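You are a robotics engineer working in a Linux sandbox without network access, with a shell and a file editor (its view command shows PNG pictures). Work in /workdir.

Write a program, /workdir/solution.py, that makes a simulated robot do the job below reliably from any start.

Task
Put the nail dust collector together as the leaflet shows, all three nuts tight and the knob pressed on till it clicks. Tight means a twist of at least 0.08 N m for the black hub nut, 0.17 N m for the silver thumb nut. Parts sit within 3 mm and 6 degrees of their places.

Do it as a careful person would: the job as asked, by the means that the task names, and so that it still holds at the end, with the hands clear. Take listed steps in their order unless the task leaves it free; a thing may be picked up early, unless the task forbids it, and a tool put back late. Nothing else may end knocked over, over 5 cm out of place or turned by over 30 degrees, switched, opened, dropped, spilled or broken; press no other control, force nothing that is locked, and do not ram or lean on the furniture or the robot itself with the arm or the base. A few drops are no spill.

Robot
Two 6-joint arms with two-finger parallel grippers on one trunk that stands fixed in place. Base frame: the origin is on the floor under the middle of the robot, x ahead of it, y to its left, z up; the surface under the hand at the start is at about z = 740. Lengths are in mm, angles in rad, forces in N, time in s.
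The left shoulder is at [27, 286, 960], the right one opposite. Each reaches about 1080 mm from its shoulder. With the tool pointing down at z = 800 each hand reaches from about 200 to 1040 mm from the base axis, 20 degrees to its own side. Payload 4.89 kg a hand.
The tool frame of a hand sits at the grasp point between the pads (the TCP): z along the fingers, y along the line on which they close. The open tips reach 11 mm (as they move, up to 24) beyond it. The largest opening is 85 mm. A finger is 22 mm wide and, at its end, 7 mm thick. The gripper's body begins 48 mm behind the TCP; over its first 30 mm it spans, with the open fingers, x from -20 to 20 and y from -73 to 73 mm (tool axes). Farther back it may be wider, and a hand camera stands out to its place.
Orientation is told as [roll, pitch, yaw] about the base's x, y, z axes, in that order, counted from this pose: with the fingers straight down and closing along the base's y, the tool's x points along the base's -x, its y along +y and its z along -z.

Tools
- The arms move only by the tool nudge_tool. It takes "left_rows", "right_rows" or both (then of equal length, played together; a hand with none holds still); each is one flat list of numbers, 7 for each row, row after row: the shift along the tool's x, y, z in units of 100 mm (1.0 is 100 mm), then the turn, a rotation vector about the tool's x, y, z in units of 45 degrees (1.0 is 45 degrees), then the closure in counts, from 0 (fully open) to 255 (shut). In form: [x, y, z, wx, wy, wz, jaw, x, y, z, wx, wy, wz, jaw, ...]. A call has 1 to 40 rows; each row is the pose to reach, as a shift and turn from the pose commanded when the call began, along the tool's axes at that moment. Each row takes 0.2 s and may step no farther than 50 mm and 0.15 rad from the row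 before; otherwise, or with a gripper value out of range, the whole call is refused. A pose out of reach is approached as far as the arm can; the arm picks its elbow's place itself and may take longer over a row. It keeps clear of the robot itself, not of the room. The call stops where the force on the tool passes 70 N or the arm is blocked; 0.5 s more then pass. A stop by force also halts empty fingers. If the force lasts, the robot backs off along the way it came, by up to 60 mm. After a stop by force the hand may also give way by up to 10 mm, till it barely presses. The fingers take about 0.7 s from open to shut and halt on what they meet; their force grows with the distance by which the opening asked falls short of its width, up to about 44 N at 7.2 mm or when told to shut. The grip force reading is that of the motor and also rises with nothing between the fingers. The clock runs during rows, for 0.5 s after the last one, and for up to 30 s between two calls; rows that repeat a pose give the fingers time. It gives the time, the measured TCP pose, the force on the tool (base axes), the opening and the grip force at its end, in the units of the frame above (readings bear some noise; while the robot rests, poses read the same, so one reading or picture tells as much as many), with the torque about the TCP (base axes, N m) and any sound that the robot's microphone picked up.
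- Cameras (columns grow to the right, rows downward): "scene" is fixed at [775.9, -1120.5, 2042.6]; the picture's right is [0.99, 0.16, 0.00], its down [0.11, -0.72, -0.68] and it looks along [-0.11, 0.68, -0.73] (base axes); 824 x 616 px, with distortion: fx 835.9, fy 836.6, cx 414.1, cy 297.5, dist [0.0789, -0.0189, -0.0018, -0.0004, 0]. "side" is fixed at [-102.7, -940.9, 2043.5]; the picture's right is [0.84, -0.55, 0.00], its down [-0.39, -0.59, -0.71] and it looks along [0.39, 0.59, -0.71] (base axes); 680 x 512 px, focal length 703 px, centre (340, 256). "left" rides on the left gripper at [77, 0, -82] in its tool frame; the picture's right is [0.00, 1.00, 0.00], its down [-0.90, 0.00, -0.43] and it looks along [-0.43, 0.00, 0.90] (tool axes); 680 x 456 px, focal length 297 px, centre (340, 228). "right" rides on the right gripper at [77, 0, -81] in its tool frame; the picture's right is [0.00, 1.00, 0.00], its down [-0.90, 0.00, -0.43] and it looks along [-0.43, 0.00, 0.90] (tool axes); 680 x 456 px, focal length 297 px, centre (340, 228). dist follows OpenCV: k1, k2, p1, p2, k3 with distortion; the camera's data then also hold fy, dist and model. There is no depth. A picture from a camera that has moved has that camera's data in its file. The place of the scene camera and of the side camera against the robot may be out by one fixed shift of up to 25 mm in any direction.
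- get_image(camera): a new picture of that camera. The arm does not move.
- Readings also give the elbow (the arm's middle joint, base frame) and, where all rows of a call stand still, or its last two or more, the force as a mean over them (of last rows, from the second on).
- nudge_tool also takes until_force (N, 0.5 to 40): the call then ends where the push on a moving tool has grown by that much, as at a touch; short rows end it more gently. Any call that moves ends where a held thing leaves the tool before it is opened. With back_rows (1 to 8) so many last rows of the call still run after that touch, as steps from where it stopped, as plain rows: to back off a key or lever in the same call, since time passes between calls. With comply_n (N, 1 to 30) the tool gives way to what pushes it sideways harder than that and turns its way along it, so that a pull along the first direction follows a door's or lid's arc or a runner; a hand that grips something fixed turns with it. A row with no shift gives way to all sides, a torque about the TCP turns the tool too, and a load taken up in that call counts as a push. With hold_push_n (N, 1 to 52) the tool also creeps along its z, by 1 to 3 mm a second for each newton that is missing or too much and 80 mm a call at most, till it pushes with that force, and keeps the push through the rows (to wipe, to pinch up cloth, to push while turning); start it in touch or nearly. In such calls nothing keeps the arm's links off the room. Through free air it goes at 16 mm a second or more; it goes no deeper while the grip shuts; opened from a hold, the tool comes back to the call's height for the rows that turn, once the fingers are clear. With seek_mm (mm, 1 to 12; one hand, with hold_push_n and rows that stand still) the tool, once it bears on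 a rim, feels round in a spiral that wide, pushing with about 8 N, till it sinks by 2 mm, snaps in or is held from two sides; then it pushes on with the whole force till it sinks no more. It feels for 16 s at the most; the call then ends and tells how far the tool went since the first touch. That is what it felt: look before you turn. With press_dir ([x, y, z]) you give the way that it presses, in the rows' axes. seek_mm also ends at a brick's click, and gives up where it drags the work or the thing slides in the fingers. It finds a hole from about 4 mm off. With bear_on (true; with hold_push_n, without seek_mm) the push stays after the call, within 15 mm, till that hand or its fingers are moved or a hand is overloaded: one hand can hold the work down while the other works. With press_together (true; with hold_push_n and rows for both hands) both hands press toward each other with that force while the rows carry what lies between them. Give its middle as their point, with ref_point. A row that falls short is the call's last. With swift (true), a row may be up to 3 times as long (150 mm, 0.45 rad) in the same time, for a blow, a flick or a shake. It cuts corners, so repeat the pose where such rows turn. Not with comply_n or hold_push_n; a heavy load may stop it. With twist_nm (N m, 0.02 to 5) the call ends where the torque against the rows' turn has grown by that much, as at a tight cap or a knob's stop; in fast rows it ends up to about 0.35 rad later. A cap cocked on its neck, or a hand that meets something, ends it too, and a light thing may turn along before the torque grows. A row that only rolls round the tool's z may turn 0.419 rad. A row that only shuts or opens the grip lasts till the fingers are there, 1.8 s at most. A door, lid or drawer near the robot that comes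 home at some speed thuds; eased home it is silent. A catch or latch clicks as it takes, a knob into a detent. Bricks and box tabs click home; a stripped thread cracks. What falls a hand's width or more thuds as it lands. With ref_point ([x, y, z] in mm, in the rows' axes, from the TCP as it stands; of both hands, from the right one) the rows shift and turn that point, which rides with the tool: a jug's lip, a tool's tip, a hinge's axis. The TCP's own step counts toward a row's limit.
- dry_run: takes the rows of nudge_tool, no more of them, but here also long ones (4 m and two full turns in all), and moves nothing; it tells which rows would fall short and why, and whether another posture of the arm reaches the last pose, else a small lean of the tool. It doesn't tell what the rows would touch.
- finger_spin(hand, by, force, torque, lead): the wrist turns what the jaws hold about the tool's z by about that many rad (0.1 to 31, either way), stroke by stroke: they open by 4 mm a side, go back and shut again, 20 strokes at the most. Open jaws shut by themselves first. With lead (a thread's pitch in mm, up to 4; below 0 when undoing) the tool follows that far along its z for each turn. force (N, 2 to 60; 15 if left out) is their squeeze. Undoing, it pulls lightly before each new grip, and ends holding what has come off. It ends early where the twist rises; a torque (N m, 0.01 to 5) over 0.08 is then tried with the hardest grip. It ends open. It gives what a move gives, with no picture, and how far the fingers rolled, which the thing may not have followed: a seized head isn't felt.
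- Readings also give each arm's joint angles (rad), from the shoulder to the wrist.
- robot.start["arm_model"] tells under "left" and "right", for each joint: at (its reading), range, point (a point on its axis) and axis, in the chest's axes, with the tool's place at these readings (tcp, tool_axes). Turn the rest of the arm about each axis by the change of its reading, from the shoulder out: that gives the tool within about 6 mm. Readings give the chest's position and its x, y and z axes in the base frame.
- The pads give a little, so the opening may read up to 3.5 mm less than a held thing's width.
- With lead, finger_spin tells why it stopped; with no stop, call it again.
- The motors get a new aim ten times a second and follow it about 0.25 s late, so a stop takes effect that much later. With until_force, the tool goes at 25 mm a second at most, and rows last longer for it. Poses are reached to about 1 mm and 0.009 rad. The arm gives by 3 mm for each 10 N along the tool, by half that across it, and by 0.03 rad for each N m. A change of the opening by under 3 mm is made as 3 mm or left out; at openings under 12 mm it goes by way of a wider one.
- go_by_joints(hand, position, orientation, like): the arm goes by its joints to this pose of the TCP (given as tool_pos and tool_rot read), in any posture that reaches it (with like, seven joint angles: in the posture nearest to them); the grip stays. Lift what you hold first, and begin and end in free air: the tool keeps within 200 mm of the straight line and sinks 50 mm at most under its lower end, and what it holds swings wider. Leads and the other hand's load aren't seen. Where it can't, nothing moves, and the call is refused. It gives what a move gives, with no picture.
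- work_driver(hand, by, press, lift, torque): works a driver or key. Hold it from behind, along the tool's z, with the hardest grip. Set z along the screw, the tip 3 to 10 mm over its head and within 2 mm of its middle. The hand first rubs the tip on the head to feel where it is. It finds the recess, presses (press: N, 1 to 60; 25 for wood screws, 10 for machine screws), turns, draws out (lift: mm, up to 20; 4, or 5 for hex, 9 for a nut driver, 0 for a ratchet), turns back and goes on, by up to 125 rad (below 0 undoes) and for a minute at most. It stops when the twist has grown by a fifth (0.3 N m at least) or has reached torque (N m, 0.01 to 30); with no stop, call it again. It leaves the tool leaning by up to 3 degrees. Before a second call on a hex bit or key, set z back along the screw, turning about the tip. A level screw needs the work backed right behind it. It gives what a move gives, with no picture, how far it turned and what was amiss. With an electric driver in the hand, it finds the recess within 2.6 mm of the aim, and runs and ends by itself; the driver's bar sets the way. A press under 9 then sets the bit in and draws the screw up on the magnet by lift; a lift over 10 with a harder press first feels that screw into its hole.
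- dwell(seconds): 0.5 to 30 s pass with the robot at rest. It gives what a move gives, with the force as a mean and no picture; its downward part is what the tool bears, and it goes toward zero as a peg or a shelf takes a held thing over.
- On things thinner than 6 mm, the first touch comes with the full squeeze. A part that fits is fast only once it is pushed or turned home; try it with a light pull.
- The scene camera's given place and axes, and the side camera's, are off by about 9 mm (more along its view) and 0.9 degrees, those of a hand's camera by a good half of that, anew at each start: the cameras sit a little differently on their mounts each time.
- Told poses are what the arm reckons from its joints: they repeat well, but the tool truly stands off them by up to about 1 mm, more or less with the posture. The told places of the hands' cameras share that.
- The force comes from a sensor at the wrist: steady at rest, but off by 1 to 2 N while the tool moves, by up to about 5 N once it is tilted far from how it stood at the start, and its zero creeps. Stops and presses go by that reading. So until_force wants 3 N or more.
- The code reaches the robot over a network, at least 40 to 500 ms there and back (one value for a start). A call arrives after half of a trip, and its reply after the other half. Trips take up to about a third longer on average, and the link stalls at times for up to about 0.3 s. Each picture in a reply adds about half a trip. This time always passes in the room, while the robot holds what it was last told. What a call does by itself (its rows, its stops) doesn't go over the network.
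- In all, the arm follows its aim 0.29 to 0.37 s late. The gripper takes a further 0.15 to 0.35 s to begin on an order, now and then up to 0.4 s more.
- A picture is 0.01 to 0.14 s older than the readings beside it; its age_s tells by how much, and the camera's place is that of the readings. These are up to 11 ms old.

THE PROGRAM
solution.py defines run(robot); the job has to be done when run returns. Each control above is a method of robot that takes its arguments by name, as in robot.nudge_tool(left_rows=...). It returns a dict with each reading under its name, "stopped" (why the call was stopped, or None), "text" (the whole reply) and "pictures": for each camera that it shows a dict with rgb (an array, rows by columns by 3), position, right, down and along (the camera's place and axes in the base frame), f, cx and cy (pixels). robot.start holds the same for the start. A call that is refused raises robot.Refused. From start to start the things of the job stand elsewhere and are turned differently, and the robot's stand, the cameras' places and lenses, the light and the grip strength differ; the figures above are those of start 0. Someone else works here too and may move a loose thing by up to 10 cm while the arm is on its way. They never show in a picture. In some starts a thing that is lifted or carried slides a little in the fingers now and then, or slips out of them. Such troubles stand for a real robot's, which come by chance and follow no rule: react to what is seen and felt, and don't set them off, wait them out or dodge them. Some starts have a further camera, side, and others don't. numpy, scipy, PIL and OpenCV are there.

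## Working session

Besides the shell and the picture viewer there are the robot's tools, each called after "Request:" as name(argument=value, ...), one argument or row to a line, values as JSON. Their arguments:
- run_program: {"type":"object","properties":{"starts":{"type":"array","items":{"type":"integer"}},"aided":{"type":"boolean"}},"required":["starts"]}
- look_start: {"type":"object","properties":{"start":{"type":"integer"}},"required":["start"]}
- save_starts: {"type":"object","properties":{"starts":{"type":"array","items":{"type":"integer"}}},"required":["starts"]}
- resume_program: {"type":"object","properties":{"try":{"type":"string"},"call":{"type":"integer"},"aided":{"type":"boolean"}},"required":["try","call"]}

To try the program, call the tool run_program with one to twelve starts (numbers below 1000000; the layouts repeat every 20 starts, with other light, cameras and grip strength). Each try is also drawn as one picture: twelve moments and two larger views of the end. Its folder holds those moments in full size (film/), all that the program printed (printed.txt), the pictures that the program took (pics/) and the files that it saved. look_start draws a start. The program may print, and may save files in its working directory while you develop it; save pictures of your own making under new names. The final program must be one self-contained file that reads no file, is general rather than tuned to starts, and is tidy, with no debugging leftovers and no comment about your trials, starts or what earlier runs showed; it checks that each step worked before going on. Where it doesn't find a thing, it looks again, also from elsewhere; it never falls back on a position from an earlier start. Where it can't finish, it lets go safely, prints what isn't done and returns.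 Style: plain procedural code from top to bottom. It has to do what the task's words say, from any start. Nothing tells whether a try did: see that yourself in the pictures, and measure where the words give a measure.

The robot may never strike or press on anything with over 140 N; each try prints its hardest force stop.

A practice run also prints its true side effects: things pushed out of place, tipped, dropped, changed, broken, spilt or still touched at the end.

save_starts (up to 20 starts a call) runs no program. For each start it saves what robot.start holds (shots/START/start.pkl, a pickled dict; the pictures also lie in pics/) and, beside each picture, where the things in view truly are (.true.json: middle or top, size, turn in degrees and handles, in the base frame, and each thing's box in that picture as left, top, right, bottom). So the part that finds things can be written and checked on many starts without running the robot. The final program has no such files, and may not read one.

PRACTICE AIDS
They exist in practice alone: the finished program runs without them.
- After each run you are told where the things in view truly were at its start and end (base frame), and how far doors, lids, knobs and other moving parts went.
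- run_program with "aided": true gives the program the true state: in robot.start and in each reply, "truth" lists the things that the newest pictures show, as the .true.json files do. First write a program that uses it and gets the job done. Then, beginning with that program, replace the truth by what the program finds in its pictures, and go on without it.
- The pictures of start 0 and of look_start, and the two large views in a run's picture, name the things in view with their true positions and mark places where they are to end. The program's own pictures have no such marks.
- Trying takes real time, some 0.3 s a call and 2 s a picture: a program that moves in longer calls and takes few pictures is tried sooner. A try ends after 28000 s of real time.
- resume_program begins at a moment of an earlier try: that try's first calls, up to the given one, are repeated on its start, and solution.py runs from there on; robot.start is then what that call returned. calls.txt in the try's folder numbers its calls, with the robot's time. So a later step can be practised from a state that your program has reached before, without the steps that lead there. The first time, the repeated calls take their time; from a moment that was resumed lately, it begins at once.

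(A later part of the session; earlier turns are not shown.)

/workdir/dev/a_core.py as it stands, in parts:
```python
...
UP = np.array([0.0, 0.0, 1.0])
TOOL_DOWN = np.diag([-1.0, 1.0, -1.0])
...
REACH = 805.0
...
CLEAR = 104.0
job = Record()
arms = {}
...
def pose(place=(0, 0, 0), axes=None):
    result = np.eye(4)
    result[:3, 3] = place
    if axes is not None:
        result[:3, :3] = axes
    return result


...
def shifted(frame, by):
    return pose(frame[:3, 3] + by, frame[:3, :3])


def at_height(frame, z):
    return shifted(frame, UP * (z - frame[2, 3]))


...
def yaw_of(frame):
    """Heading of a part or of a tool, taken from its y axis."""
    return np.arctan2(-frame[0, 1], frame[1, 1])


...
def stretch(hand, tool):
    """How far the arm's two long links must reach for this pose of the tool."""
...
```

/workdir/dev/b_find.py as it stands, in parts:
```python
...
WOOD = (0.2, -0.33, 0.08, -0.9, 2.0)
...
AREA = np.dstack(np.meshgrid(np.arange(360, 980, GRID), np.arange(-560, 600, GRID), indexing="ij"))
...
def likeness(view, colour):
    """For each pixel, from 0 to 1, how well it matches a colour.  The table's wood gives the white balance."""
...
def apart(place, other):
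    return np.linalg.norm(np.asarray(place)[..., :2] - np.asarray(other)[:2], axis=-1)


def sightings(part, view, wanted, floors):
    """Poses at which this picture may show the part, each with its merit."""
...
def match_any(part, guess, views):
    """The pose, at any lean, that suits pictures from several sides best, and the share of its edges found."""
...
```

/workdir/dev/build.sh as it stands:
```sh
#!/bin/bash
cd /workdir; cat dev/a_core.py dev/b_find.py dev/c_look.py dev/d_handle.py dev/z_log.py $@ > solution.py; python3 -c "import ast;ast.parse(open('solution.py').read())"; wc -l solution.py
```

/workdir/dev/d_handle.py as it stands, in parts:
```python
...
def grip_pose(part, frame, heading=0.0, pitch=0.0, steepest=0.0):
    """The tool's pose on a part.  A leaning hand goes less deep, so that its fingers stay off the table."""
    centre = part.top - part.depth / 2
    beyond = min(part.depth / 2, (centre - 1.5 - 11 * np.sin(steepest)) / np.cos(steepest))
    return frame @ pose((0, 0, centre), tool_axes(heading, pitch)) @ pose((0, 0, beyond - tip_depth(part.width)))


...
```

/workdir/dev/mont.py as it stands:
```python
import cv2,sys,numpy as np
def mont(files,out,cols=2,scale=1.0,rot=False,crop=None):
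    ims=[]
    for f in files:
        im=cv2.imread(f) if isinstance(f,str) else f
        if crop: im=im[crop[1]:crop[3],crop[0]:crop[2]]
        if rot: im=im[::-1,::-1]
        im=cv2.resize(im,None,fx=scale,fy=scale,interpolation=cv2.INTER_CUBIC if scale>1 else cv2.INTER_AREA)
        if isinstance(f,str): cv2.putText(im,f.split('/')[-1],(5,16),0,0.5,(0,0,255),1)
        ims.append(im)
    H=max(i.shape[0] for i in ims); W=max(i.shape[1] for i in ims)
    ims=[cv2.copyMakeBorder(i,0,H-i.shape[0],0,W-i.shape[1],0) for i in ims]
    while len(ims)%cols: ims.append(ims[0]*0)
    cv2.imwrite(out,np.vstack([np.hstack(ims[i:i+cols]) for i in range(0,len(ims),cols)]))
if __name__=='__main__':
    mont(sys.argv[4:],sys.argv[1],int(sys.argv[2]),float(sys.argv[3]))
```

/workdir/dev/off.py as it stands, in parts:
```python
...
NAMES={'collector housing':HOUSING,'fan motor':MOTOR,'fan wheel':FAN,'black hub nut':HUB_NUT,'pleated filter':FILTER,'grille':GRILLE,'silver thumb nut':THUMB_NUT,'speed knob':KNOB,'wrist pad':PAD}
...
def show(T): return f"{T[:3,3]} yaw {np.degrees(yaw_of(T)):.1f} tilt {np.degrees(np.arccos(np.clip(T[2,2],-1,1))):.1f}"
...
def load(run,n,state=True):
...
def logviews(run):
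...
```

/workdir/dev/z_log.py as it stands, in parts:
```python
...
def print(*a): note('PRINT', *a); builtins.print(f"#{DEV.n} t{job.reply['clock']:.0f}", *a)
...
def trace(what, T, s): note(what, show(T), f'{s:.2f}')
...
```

```bash
cd /workdir && cat dev/d_handle.py
```

```text
# ---------------------------------------------------------------- taking and putting down

PITCH_RANGE = (-0.47, 0.9)


def opening(part):
    return part.width + 13


def gripper_points(gap):
    """Points all over the outside of the gripper and its camera, in the tool frame."""
    half, tip = gap / 2, tip_depth(gap)
    layers = [((-12, -6, 0, 6, 12), (half + 1, half + 5, half + 9), (tip, tip - 4)),
              ((-10, 0, 10), (half + 8, half + 15), (tip - 8, tip - 16, tip - 26, tip - 36)),
              ((-16, 0, 16), (half + 15, half + 34), (tip - 42,)),
              ((-22, 22), (0, 30, 60), (-55,)), ((-42, 42), (0, 30), (-90, -120, -150)), ((60, 80, 100), (0, 25), (-70,))]
    return np.array([(x, side * y, z) for xs, ys, zs in layers for x in xs for y in ys for z in zs for side in (-1, 1)], float)


def obstruction(tools, gap, views):
    """For each pose, how many points of the gripper may meet something.

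    The housing is known.  Elsewhere, a low point is free if a picture shows bare table or board behind it.
    """
    points = np.array([apply(tool, gripper_points(gap)) for tool in tools])
    local = apply(inverse(job.housing), points)
    height = points[..., 2] - job.table

    def inside(box):
        return ((local > np.array(box[0::2]) - 1) & (local < np.array(box[1::2]) + 1)).all(-1)

    free = (height > 45) | inside((*OUTLINE, 0, 500))
    for view in views:
        pixels = project(view, points)
        bare = np.maximum(sample(likeness(view, WOOD), pixels), sample(likeness(view, BOARD), pixels) * (height > BOARD_TOP + 0.5))
        free |= (bare > 0.2) & in_sight(view, pixels) & (height > -1)
    for box in BODY + fitted_bulk():
        free &= ~inside(box)
    return (~free).sum(1)


def grip_pose(part, frame, heading=0.0, pitch=0.0, steepest=0.0):
    """The tool's pose on a part.  A leaning hand goes less deep, so that its fingers stay off the table."""
    centre = part.top - part.depth / 2
    beyond = min(part.depth / 2, (centre - 1.5 - 11 * np.sin(steepest)) / np.cos(steepest))
    return frame @ pose((0, 0, centre), tool_axes(heading, pitch)) @ pose((0, 0, beyond - tip_depth(part.width)))


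def must_right(part, frame):
    return tilt_of(frame) > (0.55 if part.period else slack(part))


def plan_grip(hand, part, frame, views):
    """The best pose of the tool on the part, the part's frame for it, and the tool's pitch against the part."""
    options = []
    if must_right(part, frame):
        axis, tilt = frame[:3, 2], tilt_of(frame)
        for bearing in np.arange(4) * np.pi / 4 if tilt > 2.8 else [np.arctan2(axis[1], axis[0])]:
            hinged = pose(middle_of(part, frame), turn(UP * bearing) @ turn([0, tilt, 0])) @ pose((0, 0, -part.top / 2))
            for heading, sign in ((0, 1), (np.pi, -1)):
                for pitch in [*np.linspace(*PITCH_RANGE, 12), np.clip(sign * tilt, *PITCH_RANGE)]:
                    in_hand = pitch - sign * tilt
                    down = np.clip(in_hand, *PITCH_RANGE)
                    left = abs(in_hand - down)
                    tool = grip_pose(part, hinged, heading, in_hand, abs(down) if left < 0.45 else 0.0)
                    options.append((tool, hinged, in_hand, (8 if left > 0.45 else 0) + 3 * left + abs(pitch) + 0.5 * abs(down)))
    else:
        period = part.period or np.pi / 8
        for heading in np.arange(0, 2 * np.pi, period) + (np.pi / 2 if part.size > 100 else 0):
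            options.append((grip_pose(part, frame, heading), frame, 0.0, 0.0))
    blocked = obstruction([option[0] for option in options], opening(part), views)
    costs = [cost + count + abs(yaw_of(tool)) + 1000 * (abs(yaw_of(tool)) > SWING or stretch(hand, tool) > REACH)
             for (tool, _, _, cost), count in zip(options, blocked)]
    best = int(np.argmin(costs))
    trace(f"grip: blocked {list(blocked)} chose {best} in-hand pitch {options[best][2]:.2f}", options[best][0], costs[best])
    return options[best][:3]


def carrying_height(part):
    """The height of the TCP at which a held part, or the fingers alone, clear everything on the table."""
    return job.table + CLEAR + tip_depth(part.width) + max(part.top - part.depth, 4)


def go_down_to(hand, tool, part):
    """Brings the open fingers from above to this pose round a part."""
    travel(hand, within_reach(hand, at_height(tool, job.table + CLEAR + 24)), gap=opening(part))
    move(hand, at_height(tool, max(tool[2, 3], job.table + CLEAR + 16)))
    if lower(hand, tool[2, 3]) and tool_pose(hand)[2, 3] > tool[2, 3] + 2.5:
        raise Trouble(f"the fingers met something on their way to the {part.name}")


def take(hand, part, frame, views):
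    """Picks the part up.  From then on job.held tells how it sits in the hand."""
    tool, frame, pitch = plan_grip(hand, part, frame, views)
    job.left_at = frame[:3, 3]
    go_down_to(hand, tool, part)
    gap = set_gap(hand, SHUT)
    if not -2.5 < gap - part.width < 1.5:
        raise Trouble(f"the fingers shut to {gap} mm on the {part.name}")
    seat = inverse(tool) @ frame
    seat[[0, 2], 3] = (inverse(tool_pose(hand)) @ frame)[[0, 2], 3]
    job.held = Record(hand=hand, part=part, seat=seat, pitch=pitch, home=tool, views=views)
    job.emptied.append(frame[:3, 3])
    move(hand, shifted(arms[hand].aim, UP * 12), step=6)
    move(hand, within_reach(hand, at_height(arms[hand].aim, max(carrying_height(part), arms[hand].aim[2, 3]))), step=25)


def holds(hand, part):
    return reading(hand, "finger_gap") > part.width - 6


def let_go(hand, gap):
    """Opens the fingers and takes the hand straight up, clear of everything."""
    set_gap(hand, gap)
    job.held = None
    rise(hand)


def rise(hand):
    aim = arms[hand].aim
    top = max(aim[2, 3], job.table + CLEAR + 24)
    move(hand, at_height(aim, min(aim[2, 3] + 20, top)), step=10)
    move(hand, within_reach(hand, at_height(aim, top)), step=30)


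def put_down(tool):
    """Sets the held part down with the tool at about this pose."""
    hand, part = job.held.hand, job.held.part
    travel(hand, within_reach(hand, at_height(tool, max(carrying_height(part), tool[2, 3] + 10))), step=25)
    move(hand, at_height(tool, arms[hand].aim[2, 3] - 2))
    lower(hand, tool[2, 3] - 10, 4)
    job.left_at = (tool_pose(hand) @ job.held.seat)[:3, 3]
    let_go(hand, opening(part))


def put_on_table(hands):
    """Stands the held part, as upright as the wrist allows, on bare table that all these hands reach."""
    held = job.held
    views = held.views + list(job.surveys.values())
    bare = np.zeros(AREA.shape[:2])
    for view in views:
        pixels = level_pixels(view, job.table)
        bare = np.maximum(bare, (sample(likeness(view, WOOD), pixels) > 0.1) & in_sight(view, pixels))
    roomy = disc_mean(bare, EVERYWHERE, held.part.size + 28) > 0.97
    roomy &= (AREA[..., 0] > 430) & (AREA[..., 0] < 720) & (apart(AREA, middle_of(HOUSING, job.housing)) > 150 + held.part.size)
    spots = sorted(AREA[::8, ::8][roomy[::8, ::8]], key=lambda spot: apart(spot, held.home[:3, 3]))
    spots = [spot for spot in spots if all(reaches(hand, spot + [25, 0]) for hand in hands)][:60]
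    axes = tool_axes(0, np.clip(held.pitch, *PITCH_RANGE))
    middle = axes @ middle_of(held.part, held.seat)
    tools = [pose([*spot, job.table + held.part.top / 2] - middle, axes) for spot in spots]
    tools = [tool for tool in tools if stretch(held.hand, at_height(tool, carrying_height(held.part))) < REACH]
    if not tools:
        raise Trouble(f"no room was found to stand the {held.part.name}")
    blocked = obstruction([shifted(tool, UP * 5) for tool in tools], opening(held.part), views)
    put_down(tools[int(np.argmin(blocked + 0.05 * np.arange(len(tools))))])


def recover():
    """After a trouble: puts back what is held, and gets the working hand clear."""
    for hand in arms:
        if arms[hand].parked:
            continue
        held = job.held
        if held and holds(hand, held.part):
            rise_with = at_height(arms[hand].aim, max(arms[hand].aim[2, 3], carrying_height(held.part)))
            move(hand, within_reach(hand, rise_with), step=8)
            put_down(held.home)
            continue
        if held:
            job.left_at = tool_pose(hand)[:3, 3]
        let_go(hand, min(OPEN, max(arms[hand].gap, reading(hand, "finger_gap") + 9)))


# ---------------------------------------------------------------- fitting
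# A seat: the part's final place in the housing's frame, the height of its underside as it first meets its
# peg or recess, and the height to which it then slips.  torque: what a nut is tightened to.

def seat_for(part, place, entry, rest, torque=0.0):
    return Record(part=part, place=np.array(place, float), entry=entry, rest=rest, torque=torque)


STEPS = [[seat_for(MOTOR, (0, 0, 8), 13, 8)],
         [seat_for(FAN, (0, 0, 22), 49, 21.5)],
         [seat_for(HUB_NUT, (0, 0, 38), 49, 44, 0.15)],
         [seat_for(FILTER, (0, 0, RIM), STUD_TOP, RIM)],
         [seat_for(GRILLE, (0, 0, 74), STUD_TOP, 74)],
         *[[seat_for(THUMB_NUT, (x, 0, 76), STUD_TOP, 83, 0.26) for x in (-STUD_X, STUD_X)]] * 2,
         [seat_for(KNOB, (*STEM, 53.5), STEM_TOP, 55)],
         [seat_for(PAD, (-24.25, -98.3, 47), RIM, 47)]]
RETRIES = [(0.0, 0.0)] + [(radius * np.cos(a), radius * np.sin(a)) for radius, count in ((0.9, 6), (1.8, 10))
                          for a in np.arange(count) * 2 * np.pi / count]


def seat_pose(seat, z=None):
    """Where the part belongs.  The fan and its nut follow the motor's shaft."""
    place = seat.place + (job.shaft if seat.part in (FAN, HUB_NUT) else 0)
    return job.housing @ pose([*place[:2], seat.place[2] if z is None else z])


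def placing_pose(seat, held, z):
    """The tool's pose that has the held part over its seat at this height, with the wrist turned least."""
    part = seat.part
    tool = seat_pose(seat, z) @ inverse(held)
    if part is KNOB:
        # The fingers shut along the filter's side, for there is no room between it and the knob.
        change = wrap(yaw_of(job.housing) + np.pi / 2, np.pi) - yaw_of(tool)
    else:
        change = (wrap(yaw_of(tool), part.period) if part.period else 0) - yaw_of(tool)
    return seat_pose(seat, z) @ flat((0, 0, 0), change) @ inverse(held)


def check_held(view):
    """Sees how the part sits in the hand by now.  Gives the part of the picture that it hides."""
    held = job.held
    part, tool = held.part, view_tool(view)
    pads = pose((0, 0, tip_depth(part.width) - part.depth / 2))
    angles = np.arange(-4, 5) * min(0.12, 2.5 / part.size)
    shifts = np.array([(x, 0, z) for x in np.arange(-7, 7.1, 1.0) for z in np.arange(-4, 9.1, 1.0)]) @ tool[:3, :3].T
    guess, _ = slide(part.edges, [tool @ pads @ pose(axes=turn([0, a, 0])) @ inverse(pads) @ held.seat for a in angles], [view], shifts)
    same, support = fit(part.edges, tool @ held.seat, [view], (0.3, 0.3, 0.3, 0.003, 0.003, 0.003), (2, 1.5))
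    frame, best = max((fit(part.edges, start, [view], (1.5, 1.5, 1.5, 0.05, 0.05, 0.05)) for start in (tool @ held.seat, guess)),
                      key=lambda item: item[1])
    change = inverse(tool) @ frame
    trace(f"held {held.seat[:3, 3]} same {(inverse(tool) @ same)[:3, 3]} {support:.2f} now {change[:3, 3]} {turn_of(change @ inverse(held.seat)) * 1000}", frame, best)
    if best < 0.45:
        raise Trouble(f"the {part.name} is not in the hand as it was taken")
    moved = np.linalg.norm(middle_of(part, change) - middle_of(part, held.seat))
    leant = np.linalg.norm(np.cross(change[:3, 2], held.seat[:3, 2]))
    if (moved > 1.3 or leant > 0.5 * slack(part)) and best > support + 0.03:
        trace("SLID", change, moved)
        held.seat = change
    half = {"filter": (94, 69), "grille": (94, 69), "pad": (61, 21), "motor": (21, 21)}.get(part.name)
    outline = box_corners(-half[0], half[0], -half[1], half[1], 0, part.top) if half else \
        np.vstack([circle(part.size, z, 12)[:, :3] for z in (0, part.top)])
    return cover(view, [apply(tool @ held.seat, outline)])


def look_at_seat(hand, seat):
    """Measures the housing with the empty hand, the arm posed as it will be for a part that hides it."""
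    call_on(hand)
    if not follow_housing(look_down_on(hand, seat_pose(seat)[:3, 3])):
        raise HousingMoved


def hover(seat, z, step):
    held = job.held
    travel(held.hand, placing_pose(seat, held.seat, z), step=step)
    view = look(held.hand)
    if not holds(held.hand, held.part):
        raise Trouble(f"the {held.part.name} slipped out")
    hide = check_held(view)
    before = job.housing
    if not follow_housing([view], hide):
        raise HousingMoved
    if held.part.size > 100 and apart(job.housing[:3, 3], before[:3, 3]) < 1.5:
        job.housing = before


def insert(seat):
    """Carries the held part to its seat and lowers it till it is in; after a miss it tries close by."""
    held = job.held
    hand, arm = held.hand, arms[held.hand]
    hover(seat, CLEAR + 2, 25)
    if seat.entry < 70:
        hover(seat, seat.entry + 16, 10)
    for x, y in RETRIES:
        above = placing_pose(seat, held.seat, seat.entry + 3)
        above = shifted(above, turn(UP * yaw_of(above)) @ [x, y, 0])
        move(hand, at_height(arm.aim, max(arm.aim[2, 3], above[2, 3])), above, step=8)
        bottom = above[2, 3] - 3 - (seat.entry - seat.rest)
        for force in (5, 10, 15):
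            free = reading(hand, "ft_force")
            lower(hand, bottom - 4, force, 3.0)
            left = tool_pose(hand)[2, 3] - bottom
            trace(f"try {x:.1f} {y:.1f} left {left:.1f} of {seat.entry - seat.rest} F {reading(hand, 'ft_force') - free}", inverse(job.housing) @ tool_pose(hand) @ held.seat, 0)
            if not holds(hand, held.part):
                raise Trouble(f"the {held.part.name} slipped out")
            if -3 < left < min(3, (seat.entry - seat.rest) / 2):
                return
            if not 0 < left < seat.entry - seat.rest - 3:
                break
    raise Trouble(f"the {held.part.name} would not go in")


def wrist(hand, steps, **options):
    """Runs rows, each a sink (mm), a roll (rad) and a gap, counted from the pose at the start.  Tells if a twist ended it."""
    arm = arms[hand]
    rows = [float(x) for sink, roll, gap in steps for x in (0, 0, sink / 100, 0, 0, roll / (np.pi / 4), counts(gap))]
    sink, roll, arm.gap = steps[-1]
    arm.aim = arm.aim @ flat((0, 0, sink), roll)
    stopped = send("nudge_tool", **{f"{hand}_rows": rows}, **options)["stopped"]
    if stopped:
        arm.aim = tool_pose(hand)
        if "torque grew" not in stopped:
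            raise Trouble(stopped)
    return bool(stopped)


def rolls(hand, yaw, step):
    angle = yaw_of(arms[hand].aim) - yaw
    count = int(abs(angle) / step) + 1
    return [angle * (k + 1) / count for k in range(count)]


def grip_again(hand, part, sink, yaw, gap):
    """Opens, follows the nut down, turns back to this heading and shuts to this gap."""
    wide, angles = part.width + 9, rolls(hand, yaw, 0.41)
    wrist(hand, [(0, 0, wide), (sink, 0, wide), *[(sink, angle, wide) for angle in angles], (sink, angles[-1], gap)])


def tighten(hand, seat):
    """Turns the nut on in small steps while reading the twist.  Tells whether it is tight."""
    grip_again(hand, seat.part, 0, 1.0, seat.part.width + 9)
    zero, most = reading(hand, "wrist_torque")[2], 0.0
    set_gap(hand, SHUT)
    for count in range(36):
        wrist(hand, [(0, 0.06, SHUT)])
        most = max(most, reading(hand, "wrist_torque")[2] - zero)
        if most > seat.torque or (count > 4 and most < 0.06):
            break
    trace(f"tighten {count} steps", tool_pose(hand), most)
    return most > seat.torque


def screw(hand, seat):
    """Runs the nut down its thread, whose pitch is 1 mm, stroke by stroke, and tightens it."""
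    part, turns, sink = seat.part, 0.0, 0.0
    set_gap(hand, part.width + 9)
    move(hand, grip_pose(part, flat(seat_pose(seat, seat.rest)[:3, 3], yaw_of(arms[hand].aim))), step=3)
    for _ in range(16):
        grip_again(hand, part, sink, SWING, part.width - 3)
        if reading(hand, "finger_gap") < part.width - 2.2:
            raise Trouble(f"the {part.name} is not on its thread")
        gap = arms[hand].gap
        stopped = wrist(hand, [(0, angle, gap) for angle in rolls(hand, -SWING, 0.41 if turns < 4.6 else 0.25)], twist_nm=0.1)
        stroke = (SWING - yaw_of(arms[hand].aim)) / (2 * np.pi)
        turns += stroke
        trace(f"turns {turns:.2f}", tool_pose(hand), stopped)
        sink = stroke if turns < seat.rest - seat.place[2] + 0.5 else 0.0
        if stopped and tighten(hand, seat):
            return
    raise Trouble(f"the {part.name} did not get tight")


def press_home(hand, seat):
    """Presses on the knob with the shut finger tips till it clicks, yielding to what pushes sideways."""
    arm = arms[hand]
    set_gap(hand, KNOB.width + 9)
    top = pose(apply(seat_pose(seat, seat.rest), (0, 0, KNOB.top + tip_depth(0))), arm.aim[:3, :3])
    move(hand, at_height(arm.aim, top[2, 3] + 6), shifted(top, UP * 6), step=8)
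    set_gap(hand, SHUT)
    zero, push = reading(hand, "ft_force"), np.zeros(3)
    lower(hand, top[2, 3] - 4, 4, 3.0)
    for _ in range(20):
        if "snap" in job.heard or push[2] > 50:
            break
        move(hand, shifted(arm.aim, [0.15 * push[0], 0.15 * push[1], -2.5]))
        push = reading(hand, "ft_force") - zero
    move(hand, shifted(top, UP * 10), step=5)
    if "snap" not in job.heard and push[2] < 50:
        raise Trouble("the knob did not click")


def on_seat(seat, frame, highest):
    """Whether a part at this pose is in its seat, its underside no higher than given."""
    part = seat.part
    local = inverse(seat_pose(seat)) @ frame
    turned = abs(wrap(yaw_of(local), part.period)) if part.period else 0.0
    return (np.hypot(*local[:2, 3]) < 2.8 and -3.5 < local[2, 3] < highest - seat.place[2] + 3
            and tilt_of(local) < max(0.09, slack(part)) and turned < 0.09)


def confirm(hand, seat):
    """Looks whether the part sits as it should."""
    part = seat.part
    views = look_down_on(hand, seat_pose(seat)[:3, 3])
    job.fitted.append(part.name)
    found = follow_housing(views)
    job.fitted.pop()
    frame, support = fit(part.edges, seat_pose(seat), views, (3, 3, 3, 0.03, 0.03, 0.05), (5, 4, 3, 2, 1.5, 1.5))
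    trace("confirm", inverse(job.housing) @ frame, support)
    if not found:
        raise HousingMoved
    if support < 0.5 or not on_seat(seat, frame, seat.place[2]):
        raise Trouble(f"the {part.name} is not seen in its place")
    if part in (MOTOR, FAN):
        job.shaft = (inverse(job.housing) @ frame)[:3, 3] * [1, 1, 0]


def try_to_fit(part, seats):
    """One go at a step.  Gives the seat once the part is fitted there, or None if it was only stood elsewhere."""
    if part.size > 100 and job.left_at is None:
        look_at_seat("left" if reachable("left", seats) else "right", seats[0])
    hand, frame, views = find(part, seats)
    in_reach = reachable(hand, seats)
    seat = next((seat for seat in in_reach if on_seat(seat, frame, seat.rest)), None)
    if seat is None:
        job.heard = ""
        take(hand, part, frame, views)
        if must_right(part, frame) or not in_reach:
            put_on_table([hand] if in_reach else list(arms))
            return None
        seat = in_reach[0]
        insert(seat)
        job.held, job.left_at = None, seat_pose(seat)[:3, 3]
    elif seat.torque or part is KNOB:
        held = inverse(grip_pose(part, np.eye(4)))
        go_down_to(hand, placing_pose(seat, held, frame[2, 3] - job.table), part)
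    if seat.torque:
        screw(hand, seat)
    if part is KNOB:
        press_home(hand, seat)
    let_go(hand, part.width + (5 if part is PAD else 10))
    confirm(hand, seat)
    return seat


def fit_part(seats):
    """Does one step of the leaflet, with fresh goes after a slip or a miss."""
    seats = [seat for seat in seats if not any(seat is other for other in job.taken)]
    part, job.left_at, reason = seats[0].part, None, None
    for _ in range(9):
        try:
            seat = try_to_fit(part, seats)
        except Lost:
            raise
        except (Trouble, job.robot.Refused) as trouble:
            print(f"{part.name}: {trouble}")
            reason = trouble
            recover()
            if isinstance(trouble, HousingMoved):
                find_housing()
            continue
        if seat:
            job.fitted.append(part.name)
            job.taken.append(seat)
            print(f"{part.name}: fitted")
            return
    raise Trouble(f"the {part.name} could not be fitted: {reason}")


def run(robot):
    job.robot, job.reply, job.heard = robot, robot.start, ""
    job.table, job.housing, job.shaft = 740.0, None, np.zeros(3)
    job.surveys, job.fitted, job.taken, job.emptied = {}, [], [], []
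    job.held = job.left_at = None
    for hand, side in (("left", 1), ("right", -1)):
        shoulder = np.add(robot.start["chest position"], robot.start["arm_model"][hand]["point"][0])
        arms[hand] = Record(side=side, shoulder=shoulder, aim=told_pose(hand), gap=OPEN, parked=False, balance=None,
                            bias=np.zeros(3), mount=np.eye(4), camera_place=CAMERA_PLACE)
    try:
        prepare()
        for seats in STEPS:
            fit_part(seats)
        print("The dust collector is put together.")
    except (Trouble, robot.Refused) as trouble:
        print(f"Stopped: {trouble}.  Not done: " + ", ".join(seats[0].part.name for seats in STEPS[len(job.taken):]))
    try:
        recover()
        for hand in arms:
            if not arms[hand].parked:
                park(hand)
    except (Trouble, robot.Refused) as trouble:
        print(f"The hands could not be taken clear: {trouble}")
```

```bash
cd /workdir && cat dev/z_log.py dev/off.py dev/pl.sh dev/t9.py
```

```text
# ---- dev logging
import pickle, time, os, traceback, builtins
np.set_printoptions(precision=2, suppress=True, linewidth=220, legacy='1.25')
DEV = Record(n=0, t0=time.time())
_log = open('log.txt', 'w')
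def note(*a): builtins.print(*a, file=_log, flush=True)
def print(*a): note('PRINT', *a); builtins.print(f"#{DEV.n} t{job.reply['clock']:.0f}", *a)
def show(T):
    return f"{T[:3,3]} yaw {np.degrees(yaw_of(T)):.1f} tilt {np.degrees(np.arccos(np.clip(T[2,2],-1,1))):.1f}"
def trace(what, T, s): note(what, show(T), f'{s:.2f}')
def state():
    j = {k: v for k, v in vars(job).items() if k in ('table', 'housing', 'shaft', 'fitted', 'emptied', 'left_at', 'heard')}
    j['taken'] = [(s.part.name, tuple(s.place)) for s in job.taken]; j['surveys'] = {k: v.n for k, v in job.surveys.items()}
    j['held'] = job.held and dict(vars(job.held), part=job.held.part.name, views=[v.n for v in job.held.views])
    return dict(job=j, arms={h: dict(vars(a)) for h, a in arms.items()})
_send = send
def send(control, **arguments):
    r = _send(control, **arguments); DEV.n += 1
    h = 'left' if 'left_rows' in arguments else 'right'
    opts = ' '.join(f'{k}={v}' if not k.endswith('_rows') else f'{len(v)//7}r' for k, v in arguments.items())
    known = ('clock', 'left_', 'right_', 'left joints', 'right joints', 'chest ')
    extra = [l for l in r['text'].split('\n') if not l.startswith(known)]
    T = tool_pose(h); e = T[:3, 3] - arms[h].aim[:3, 3]
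    note(f"  #{DEV.n} t{r['clock']} {h[0]} {opts} p{T[:3,3].round(1)} y{np.degrees(yaw_of(T)):.0f} e{e.round(1)} F{r[h+'_ft_force']} Mz{r[h+'_wrist_torque'][2]} g{r[h+'_finger_gap']}/{r[h+'_finger_force']}", *extra)
    return r
def look(hand):
    r = job.robot.get_image(camera=hand); shot = r['pictures'][hand]; gap = float(reading(hand, 'finger_gap'))
    v = make_view(hand, shot, gap); DEV.n += 1; v.n = DEV.n
    ok, png = cv2.imencode('.png', np.asarray(shot['rgb'])[:, :, ::-1], [cv2.IMWRITE_PNG_COMPRESSION, 1])
    pickle.dump(dict(hand=hand, shot=dict(shot, rgb=png), gap=gap, truth=r.get('truth'), **state()), open(f'v{DEV.n:03d}.pkl', 'wb'))
    note(f"  #{DEV.n} look {hand}")
    return v
_fit_part = fit_part
def fit_part(seats):
    note('STEP', seats[0].part.name, DEV.n); pickle.dump(state(), open(f's{DEV.n:03d}.pkl', 'wb')); return _fit_part(seats)
_run = run
def run(robot):
    try: _run(robot)
    except Exception: print(traceback.format_exc())
    print('real', round(time.time() - DEV.t0), 'cpu', round(time.process_time()))
import pickle,json,sys,glob,time,os,re
for f in sorted(glob.glob('/workdir/dev/[a-y]_*.py')): exec(compile(open(f).read(),f,'exec'))
sys.path.insert(0,'/workdir/dev')
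from mont import mont
np.set_printoptions(precision=2, suppress=True, linewidth=220, legacy='1.25')
cv2.setNumThreads(1)
PARTS={p.name:p for p in (HOUSING,MOTOR,FAN,HUB_NUT,FILTER,GRILLE,THUMB_NUT,KNOB,PAD)}
NAMES={'collector housing':HOUSING,'fan motor':MOTOR,'fan wheel':FAN,'black hub nut':HUB_NUT,'pleated filter':FILTER,'grille':GRILLE,'silver thumb nut':THUMB_NUT,'speed knob':KNOB,'wrist pad':PAD}
def reset():
    job.fitted=[];job.taken=[];job.table=740.;job.surveys={};job.shaft=np.zeros(3);job.emptied=[];job.left_at=job.held=job.housing=None
    for h,s in (('left',1),('right',-1)): arms[h]=Record(bias=np.zeros(3),gap=OPEN,mount=np.eye(4),camera_place=CAMERA_PLACE,aim=np.eye(4),balance=None,side=s,shoulder=np.array([60,420.*s,960]))
reset()
def show(T): return f"{T[:3,3]} yaw {np.degrees(yaw_of(T)):.1f} tilt {np.degrees(np.arccos(np.clip(T[2,2],-1,1))):.1f}"
def trace(what,T,s): print(what,show(T),f'{s:.2f}')
def rundir(run): return run if os.path.isdir(run) else sorted(glob.glob(f'/workdir/runs/*{run}'))[-1]
def load(run,n,state=True):
    d=pickle.load(open(f'{rundir(run)}/v{n:03d}.pkl','rb'))
    if state:
        reset()
        for h,a in d['arms'].items(): vars(arms[h]).update(a)
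        j=dict(d.get('job') or dict(fitted=d['fitted']))
        j['taken']=[Record(part=PARTS[n_],place=np.array(p)) for n_,p in j.get('taken',[])]; j['surveys']={}
        if j.get('held'): j['held']=Record(**dict(j['held'],part=PARTS[j['held']['part']]))
        vars(job).update(j)
    shot=dict(d['shot'],rgb=cv2.imdecode(d['shot']['rgb'],1)[:,:,::-1])
    v=make_view(d['hand'],shot,d['gap']); v.raw=shot['rgb']; v.d=d; v.n=n; return v
def overlay(v,items,zoom=3,pad=30,crop=True,gain=1.0,hide=None):
    im=cv2.resize(np.clip(v.raw[:,:,::-1]*gain,0,255).astype(np.uint8),None,fx=zoom,fy=zoom,interpolation=cv2.INTER_CUBIC); allp=[]
    for model,T in items:
        pts,px,nr,sh=seen_edges(model,T,v,hide)
        if len(px)<2: continue
        o,c=find_edges(v,px,nr,sh,2)
        for p,oo,cc in zip(px,o,c):
            q=(p+.5)*zoom-.5; cv2.circle(im,(int(q[0]*16),int(q[1]*16)),int(16*max(1,zoom/3)),(0,255,0) if abs(oo)<.9 and cc>4 else (0,0,255),-1,16,4)
        allp.append(px)
    if crop and allp:
        a=np.vstack(allp); lo=np.maximum(a.min(0)-pad,0)*zoom; hi=(a.max(0)+pad)*zoom
        im=im[int(lo[1]):int(hi[1]),int(lo[0]):int(hi[0])]
    return np.ascontiguousarray(im[::-1,::-1])
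def logviews(run):
    out=[];tag='survey';k=0
    for l in open(f'{rundir(run)}/log.txt'):
        if l.startswith('CLOSE'): tag=l.strip()[6:];k=0
        elif l.startswith('calib'): tag='calib'
        elif ' look ' in l:
            n=int(l.split()[0][1:]); out.append((n,tag,k)); k+=1
    return out
#!/bin/bash
# pl.sh run from to : compact log
f=/workdir/runs/$1/log.txt; [ -f $f ] || f=/workdir/runs/$1/printed.txt
awk -v a=${2:-0} -v b=${3:-9999} '/^  #/{n=substr($1,2)+0} n>=a && n<=b' $f | grep -v '^\.\.\.' | sed -e "s/'//g; s/_rows//g; s/the force on the tool changed by as much as was asked; the commanded pose now lies on the row.*/TOUCH/; s/(right hand)//; s/(left hand)//; s/  */ /g; s/\[ /[/g; s/ \]/]/g; s/, /,/g; s/nudge //" | cut -c1-${4:-260}
exec(open('/workdir/dev/off.py').read())
for run in sorted(os.listdir('/workdir/runs')):
    if not run.startswith('007'): continue
    L=logviews(run); load(run,L[-1][0]); job.housing=arms['right'].housing
    for n,_,_ in L[:2]: v=load(run,n,False); likeness(v,WOOD); job.surveys[n]=v
    for i,(n,tag,k) in enumerate(L):
        if '[' in tag and k==2 and 'grille' not in tag:
            V=[load(run,x[0],False) for x in L[i-2:i+1]]; part=NAMES[tag[:tag.index('[')-1]]; c=np.array(eval(tag[tag.index('['):tag.index(']')+1]))
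            S=sorted(sightings(part,V[0],apart(AREA,c)<140,[744]),key=lambda s:-s[1]+.001*apart(s[0][:3,3],c))
            t0=time.time(); T,s=match_any(part,S[0][0],V); t0=time.time()-t0
            print(run[-2:],part.name,'true tilt',tag.split()[-1],'merits',[round(float(x[1]),2) for x in S],'tilt %.1f'%np.degrees(tilt_of(T)),'err',middle_of(part,T)-c,'sup %.2f'%s,'t %.1f'%t0)
            if tilt_of(T)<slack(part): T=flat(T[:3,3],yaw_of(T))
            tool,fr,pitch=plan_grip('right',part,T,V)
            if must_right(part,T):
                job.held=Record(hand='right',part=part,seat=inverse(tool)@fr,pitch=pitch,home=tool,views=V)
                put_down=lambda t:print('   put',show(t),'part',show(t@job.held.seat),'low finger pick %.1f place %.1f'%(apply(tool,gripper_points(part.width))[:,2].min(),apply(t,gripper_points(part.width))[:,2].min()))
                put_on_table(['right'])
```

```bash
cd /workdir && cat > dev/t10.py <<'E'
exec(open('/workdir/dev/off.py').read())
run='007_start24'
L=logviews(run); load(run,L[-1][0]); job.housing=arms['right'].housing
for n,_,_ in L[:2]: v=load(run,n,False); likeness(v,WOOD); job.surveys[n]=v
for i,(n,tag,k) in enumerate(L):
    if '[' in tag and k==2 and 'pad' in tag:
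        V=[load(run,x[0],False) for x in L[i-2:i+1]]; part=NAMES[tag[:tag.index('[')-1]]; c=np.array(eval(tag[tag.index('['):tag.index(']')+1]))
        S=sorted(sightings(part,V[0],apart(AREA,c)<140,[744]),key=lambda s:-s[1]+.001*apart(s[0][:3,3],c))
        T,s=match_any(part,S[0][0],V); print(tag,show(T),T[:3,:3],s)
        for h in (0,np.pi):
            for p in (-.2,0,.2):
                t=grip_pose(part,T,h,p); print(h,p,yaw_of(t),stretch('right',t),stretch('right',at_height(t,job.table+CLEAR+16)))
        print(stretch('right',pose([*T[:2,3],job.table+CLEAR+35],TOOL_DOWN)),stretch('left',pose([*T[:2,3],job.table+CLEAR+35],TOOL_DOWN)))
E
python3 dev/t10.py
```

```text
wrist pad [871.0, -75.0, 763.0] 9 [869.34 -75.86 745.49] yaw 66.5 tilt 7.2 [[ 0.39 -0.91  0.12]
 [ 0.92  0.4  -0.  ]
 [-0.05  0.12  0.99]] 0.8585366010665894
0 -0.2 1.1602755605606023 768.2237276634548 777.7602043970301
0 0 1.1602755605606023 806.7600144510565 817.0474155800055
0 0.2 1.1602755605606023 846.2392030875354 856.54734001206
3.141592653589793 -0.2 -1.981317093029191 846.2392030875354 856.54734001206
3.141592653589793 0 -1.981317093029191 806.7600144510565 817.0474155800055
3.141592653589793 0.2 -1.981317093029191 768.2237276634548 777.7602043970301
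785.8670570999034 854.9499336804801
```

```bash
cd /workdir && python3 - <<'E'
s=open('dev/d_handle.py').read()
s=s.replace("""            options.append((grip_pose(part, frame, heading), frame, 0.0, 0.0))
""","""            for pitch in (0.0, -0.15, 0.15):
                options.append((grip_pose(part, frame, heading, pitch, abs(pitch)), frame, pitch, 200 * abs(pitch)))
""")
s=s.replace("""or stretch(hand, tool) > REACH)
""","""or stretch(hand, shifted(tool, UP * 100)) > REACH)
""")
s=s.replace("""trace(f"grip: blocked {list(blocked)} chose""","""trace(f"grip: blocked {blocked[best]} (min {blocked.min()}) chose""")
open('dev/d_handle.py','w').write(s)
E
bash dev/build.sh
```

```text
1411 solution.py
```

Request:
run_program(
  starts=[40,42,45,47],
)

```text
start 40: the program ran to its end; ended at 1813 s after 909 calls; force stops 0; side effects: none; picture: runs/008_start40/film.png
truly, at the start (base frame, mm): collector housing middle [646.0, 42.0, 784.0], turned -84.0 degrees; fan motor middle [527.0, -129.0, 768.0], turned -153.0 degrees; fan wheel middle [650.0, -150.0, 756.0], turned -90.0 degrees; pleated filter middle [722.0, 328.0, 758.0], turned -92.0 degrees; grille middle [566.0, 333.0, 757.0], turned -92.0 degrees; wrist pad middle [733.0, -165.0, 764.0], turned -90.0 degrees; black hub nut middle [528.0, -233.0, 754.0], turned 29.0 degrees; silver thumb nut middle [617.0, -274.0, 755.0], turned 148.0 degrees; silver thumb nut middle [653.0, -354.0, 747.0], turned 109.0 degrees; speed knob middle [561.0, -282.0, 756.0], turned -86.0 degrees; parts board middle [630.0, -185.0, 744.0], turned -90.0 degrees; parts board middle [644.0, 331.0, 744.0], turned -92.0 degrees; dust collector leaflet middle [924.0, 179.0, 873.0], turned -91.0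 degrees
truly, at the end (base frame, mm): collector housing middle [664.0, 9.0, 788.0], turned -94.0 degrees; fan motor middle [691.0, 7.0, 773.0], turned 176.0 degrees; fan wheel middle [690.0, 8.0, 774.0], turned 163.0 degrees; pleated filter middle [691.0, 10.0, 808.0], turned -94.0 degrees; grille middle [691.0, 10.0, 827.0], turned -94.0 degrees; wrist pad middle [733.0, -165.0, 764.0], turned -90.0 degrees; black hub nut middle [691.0, 8.0, 789.0], turned 20.0 degrees; silver thumb nut middle [560.0, 732.0, 753.0], turned 122.0 degrees; silver thumb nut middle [686.0, -68.0, 831.0], turned 15.0 degrees; speed knob middle [561.0, -282.0, 757.0], turned -86.0 degrees; purple towel middle [668.0, 567.0, 763.0], its own corners [[590.0, 628.0, 743.0], [659.0, 516.0, 743.0], [779.0, 509.0, 743.0], [634.0, 646.0, 751.0]], 24% lying open; parts board middle [636.0, 380.0, 744.0], turned -87.0 degrees; parts board middle [630.0, -185.0, 744.0], turned -90.0 degrees
#71 t139 motor: the motor is not seen in its place
#104 t204 motor: the motor is not seen in its place
#136 t263 motor: the motor is not seen in its place
#168 t323 motor: the motor is not seen in its place
#200 t382 motor: the motor is not seen in its place
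#232 t443 motor: fitted
#297 t560 fan: the fan would not go in
#331 t624 fan: fitted
#379 t752 hub nut: fitted
#407 t811 filter: fitted
#434 t862 grille: fitted
#454 t904 thumb nut: the thumb nut is not on its thread
#508 t997 thumb nut: the thumb nut is not on its thread
#525 t1034 thumb nut: the fingers met something on their way to the thumb nut
#582 t1176 thumb nut: fitted
#605 t1225 thumb nut: a pose is out of reach
#633 t1283 thumb nut: the fingers met something on their way to the thumb nut
#647 t1307 thumb nut: a pose is out of reach
#683 t1379 thumb nut: a pose is out of reach
#750 t1511 thumb nut: the housing is not where it was
#775 t1556 thumb nut: the housing is not where it was
#819 t1646 thumb nut: a pose is out of reach
#870 t1744 thumb nut: the housing is not where it was
#895 t1789 thumb nut: the housing is not where it was
#905 t1806 Stopped: the thumb nut could not be fitted: the housing is not where it was.  Not done: thumb nut, knob, pad
#909 t1813 real 6876 cpu 102

start 42: the program ran to its end; ended at 660 s after 355 calls; force stops 0; side effects: none; picture: runs/008_start42/film.png
truly, at the start (base frame, mm): collector housing middle [654.0, 105.0, 784.0], turned 163.0 degrees; fan motor middle [595.0, -73.0, 768.0], turned -90.0 degrees; fan wheel middle [700.0, -100.0, 756.0], turned -90.0 degrees; pleated filter middle [788.0, 345.0, 758.0], turned -90.0 degrees; grille middle [632.0, 345.0, 757.0], turned -90.0 degrees; wrist pad middle [783.0, -115.0, 764.0], turned -90.0 degrees; black hub nut middle [612.0, -124.0, 754.0], turned -29.0 degrees; silver thumb nut middle [671.0, -188.0, 755.0], turned 48.0 degrees; silver thumb nut middle [711.0, -303.0, 747.0], turned 159.0 degrees; speed knob middle [582.0, -186.0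, 756.0], turned -166.0 degrees; parts board middle [710.0, 345.0, 744.0], turned -90.0 degrees; parts board middle [680.0, -135.0, 744.0], turned -90.0 degrees
truly, at the end (base frame, mm): collector housing middle [654.0, 105.0, 784.0], turned 163.0 degrees; fan motor middle [646.0, 79.0, 768.0], turned -108.0 degrees; fan wheel middle [646.0, 79.0, 770.0], turned -24.0 degrees; pleated filter middle [647.0, 79.0, 804.0], turned -17.0 degrees; grille middle [720.0, 328.0, 757.0], turned -87.0 degrees; wrist pad middle [783.0, -115.0, 764.0], turned -90.0 degrees; black hub nut middle [646.0, 79.0, 785.0], turned -28.0 degrees; silver thumb nut middle [671.0, -188.0, 755.0], turned 48.0 degrees; silver thumb nut middle [711.0, -303.0, 747.0], turned 159.0 degrees; speed knob middle [582.0, -186.0, 756.0], turned -166.0 degrees; purple towel middle [718.0, 614.0, 763.0], its own corners [[640.0, 678.0, 743.0], [712.0, 561.0, 742.0], [829.0, 557.0, 743.0], [684.0, 696.0, 751.0]], 25% lying open; parts board middle [710.0, 345.0, 744.0], turned -90.0 degrees
#49 t83 motor: fitted
#74 t126 fan: fitted
#122 t242 hub nut: fitted
#150 t294 filter: fitted
#168 t326 grille: the housing is not where it was
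#187 t361 grille: the fingers shut to 0.0 mm on the grille
#204 t389 grille: the housing is not where it was
#227 t431 grille: the housing is not where it was
#250 t472 grille: the housing is not where it was
#273 t514 grille: the housing is not where it was
#296 t555 grille: the housing is not where it was
#319 t596 grille: the housing is not where it was
#342 t638 grille: the housing is not where it was
#351 t653 Stopped: the grille could not be fitted: the housing is not where it was.  Not done: grille, thumb nut, thumb nut, knob, pad
#355 t660 real 2224 cpu 45

start 45: the program ran to its end; ended at 640 s after 289 calls; force stops 0; side effects: none; picture: runs/008_start45/film.png
truly, at the start (base frame, mm): collector housing middle [631.0, 61.0, 784.0], turned -11.0 degrees; fan motor middle [522.0, -117.0, 768.0], turned -90.0 degrees; fan wheel middle [650.0, -150.0, 756.0], turned -90.0 degrees; pleated filter middle [734.0, 302.0, 758.0], turned -91.0 degrees; grille middle [519.0, 325.0, 757.0], turned -39.0 degrees; wrist pad middle [733.0, -165.0, 764.0], turned -90.0 degrees; black hub nut middle [547.0, -304.0, 751.0], turned -5.0 degrees; silver thumb nut middle [605.0, -253.0, 755.0], turned 90.0 degrees; silver thumb nut middle [737.0, -345.0, 747.0], turned -127.0 degrees; speed knob middle [615.0, -299.0, 753.0], turned 77.0 degrees; parts board middle [656.0, 304.0, 744.0], turned -91.0 degrees; parts board middle [630.0, -185.0, 744.0], turned -90.0 degrees
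truly, at the end (base frame, mm): collector housing middle [629.0, 61.0, 784.0], turned -11.0 degrees; fan motor middle [634.0, 87.0, 768.0], turned -101.0 degrees; fan wheel middle [635.0, 87.0, 770.0], turned -11.0 degrees; pleated filter middle [734.0, 302.0, 758.0], turned -91.0 degrees; grille middle [519.0, 325.0, 757.0], turned -39.0 degrees; wrist pad middle [733.0, -165.0, 764.0], turned -90.0 degrees; black hub nut middle [601.0, 67.0, 775.0], turned -24.0 degrees; silver thumb nut middle [605.0, -253.0, 755.0], turned 90.0 degrees; silver thumb nut middle [737.0, -345.0, 747.0], turned -127.0 degrees; speed knob middle [615.0, -299.0, 753.0], turned 77.0 degrees; purple towel middle [668.0, 564.0, 763.0], its own corners [[590.0, 628.0, 743.0], [662.0, 511.0, 742.0], [779.0, 507.0, 743.0], [634.0, 646.0, 751.0]], 25% lying open; parts board middle [656.0, 304.0, 744.0], turned -91.0 degrees; parts board middle [630.0, -185.0, 744.0], turned -90.0 degrees
#39 t88 motor: stopped in row 9 (right hand): the held thing left the tool; the commanded pose is now the measured one
#56 t123 motor: fitted
#82 t179 fan: fitted
#100 t223 hub nut: stopped in row 11 (right hand): the held thing left the tool; the commanded pose is now the measured one
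#184 t406 hub nut: the hub nut is not on its thread
#201 t446 hub nut: the fingers met something on their way to the hub nut
#217 t484 hub nut: the fingers met something on their way to the hub nut
#233 t520 hub nut: the fingers met something on their way to the hub nut
#249 t554 hub nut: the fingers met something on their way to the hub nut
#265 t588 hub nut: the fingers met something on their way to the hub nut
#282 t626 hub nut: the fingers met something on their way to the hub nut
#285 t631 Stopped: the hub nut could not be fitted: the fingers met something on their way to the hub nut.  Not done: hub nut, filter, grille, thumb nut, thumb nut, knob, pad
#289 t640 real 1810 cpu 33

start 47: the program ran to its end; ended at 549 s after 233 calls; force stops 0; side effects: none; picture: runs/008_start47/film.png
truly, at the start (base frame, mm): collector housing middle [737.0, 171.0, 784.0], turned -86.0 degrees; fan motor middle [577.0, -53.0, 768.0], turned -57.0 degrees; fan wheel middle [692.0, -49.0, 756.0], turned -79.0 degrees; pleated filter middle [777.0, 404.0, 758.0], turned -87.0 degrees; grille middle [569.0, 432.0, 757.0], turned 165.0 degrees; wrist pad middle [803.0, -164.0, 764.0], turned 82.0 degrees; black hub nut middle [597.0, -108.0, 754.0], turned 101.0 degrees; silver thumb nut middle [668.0, -158.0, 755.0], turned 101.0 degrees; silver thumb nut middle [741.0, -169.0, 755.0], turned 112.0 degrees; speed knob middle [574.0, -203.0, 756.0], turned 104.0 degrees; parts board middle [679.0, -86.0, 744.0], turned -79.0 degrees; parts board middle [699.0, 400.0, 744.0], turned -87.0 degrees
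truly, at the end (base frame, mm): collector housing middle [737.0, 171.0, 784.0], turned -86.0 degrees; fan motor middle [764.0, 173.0, 768.0], turned -87.0 degrees; fan wheel middle [764.0, 173.0, 770.0], turned -14.0 degrees; pleated filter middle [765.0, 173.0, 804.0], turned -86.0 degrees; grille middle [568.0, 432.0, 757.0], turned 166.0 degrees; wrist pad middle [803.0, -164.0, 764.0], turned 82.0 degrees; black hub nut middle [764.0, 173.0, 785.0], turned 101.0 degrees; silver thumb nut middle [668.0, -158.0, 755.0], turned 101.0 degrees; silver thumb nut middle [741.0, -169.0, 755.0], turned 112.0 degrees; speed knob middle [574.0, -203.0, 756.0], turned 104.0 degrees; parts board middle [699.0, 400.0, 744.0], turned -87.0 degrees; purple towel middle [718.0, 664.0, 763.0], its own corners [[640.0, 728.0, 743.0], [712.0, 611.0, 742.0], [829.0, 607.0, 743.0], [684.0, 746.0, 751.0]], 25% lying open
#54 t121 motor: fitted
#79 t178 fan: fitted
#132 t326 hub nut: fitted
#169 t402 filter: fitted
#187 t443 grille: the housing is not where it was
#208 t493 grille: stopped in row 4 (left hand): the held thing left the tool; the commanded pose is now the measured one
#225 t530 grille: the housing is not where it was
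#229 t540 Stopped: stopped in row 8 (left hand): the held thing left the tool; the commanded pose is now the measured one.  Not done: grille, thumb nut, thumb nut, knob, pad
#233 t548 real 1869 cpu 19
```

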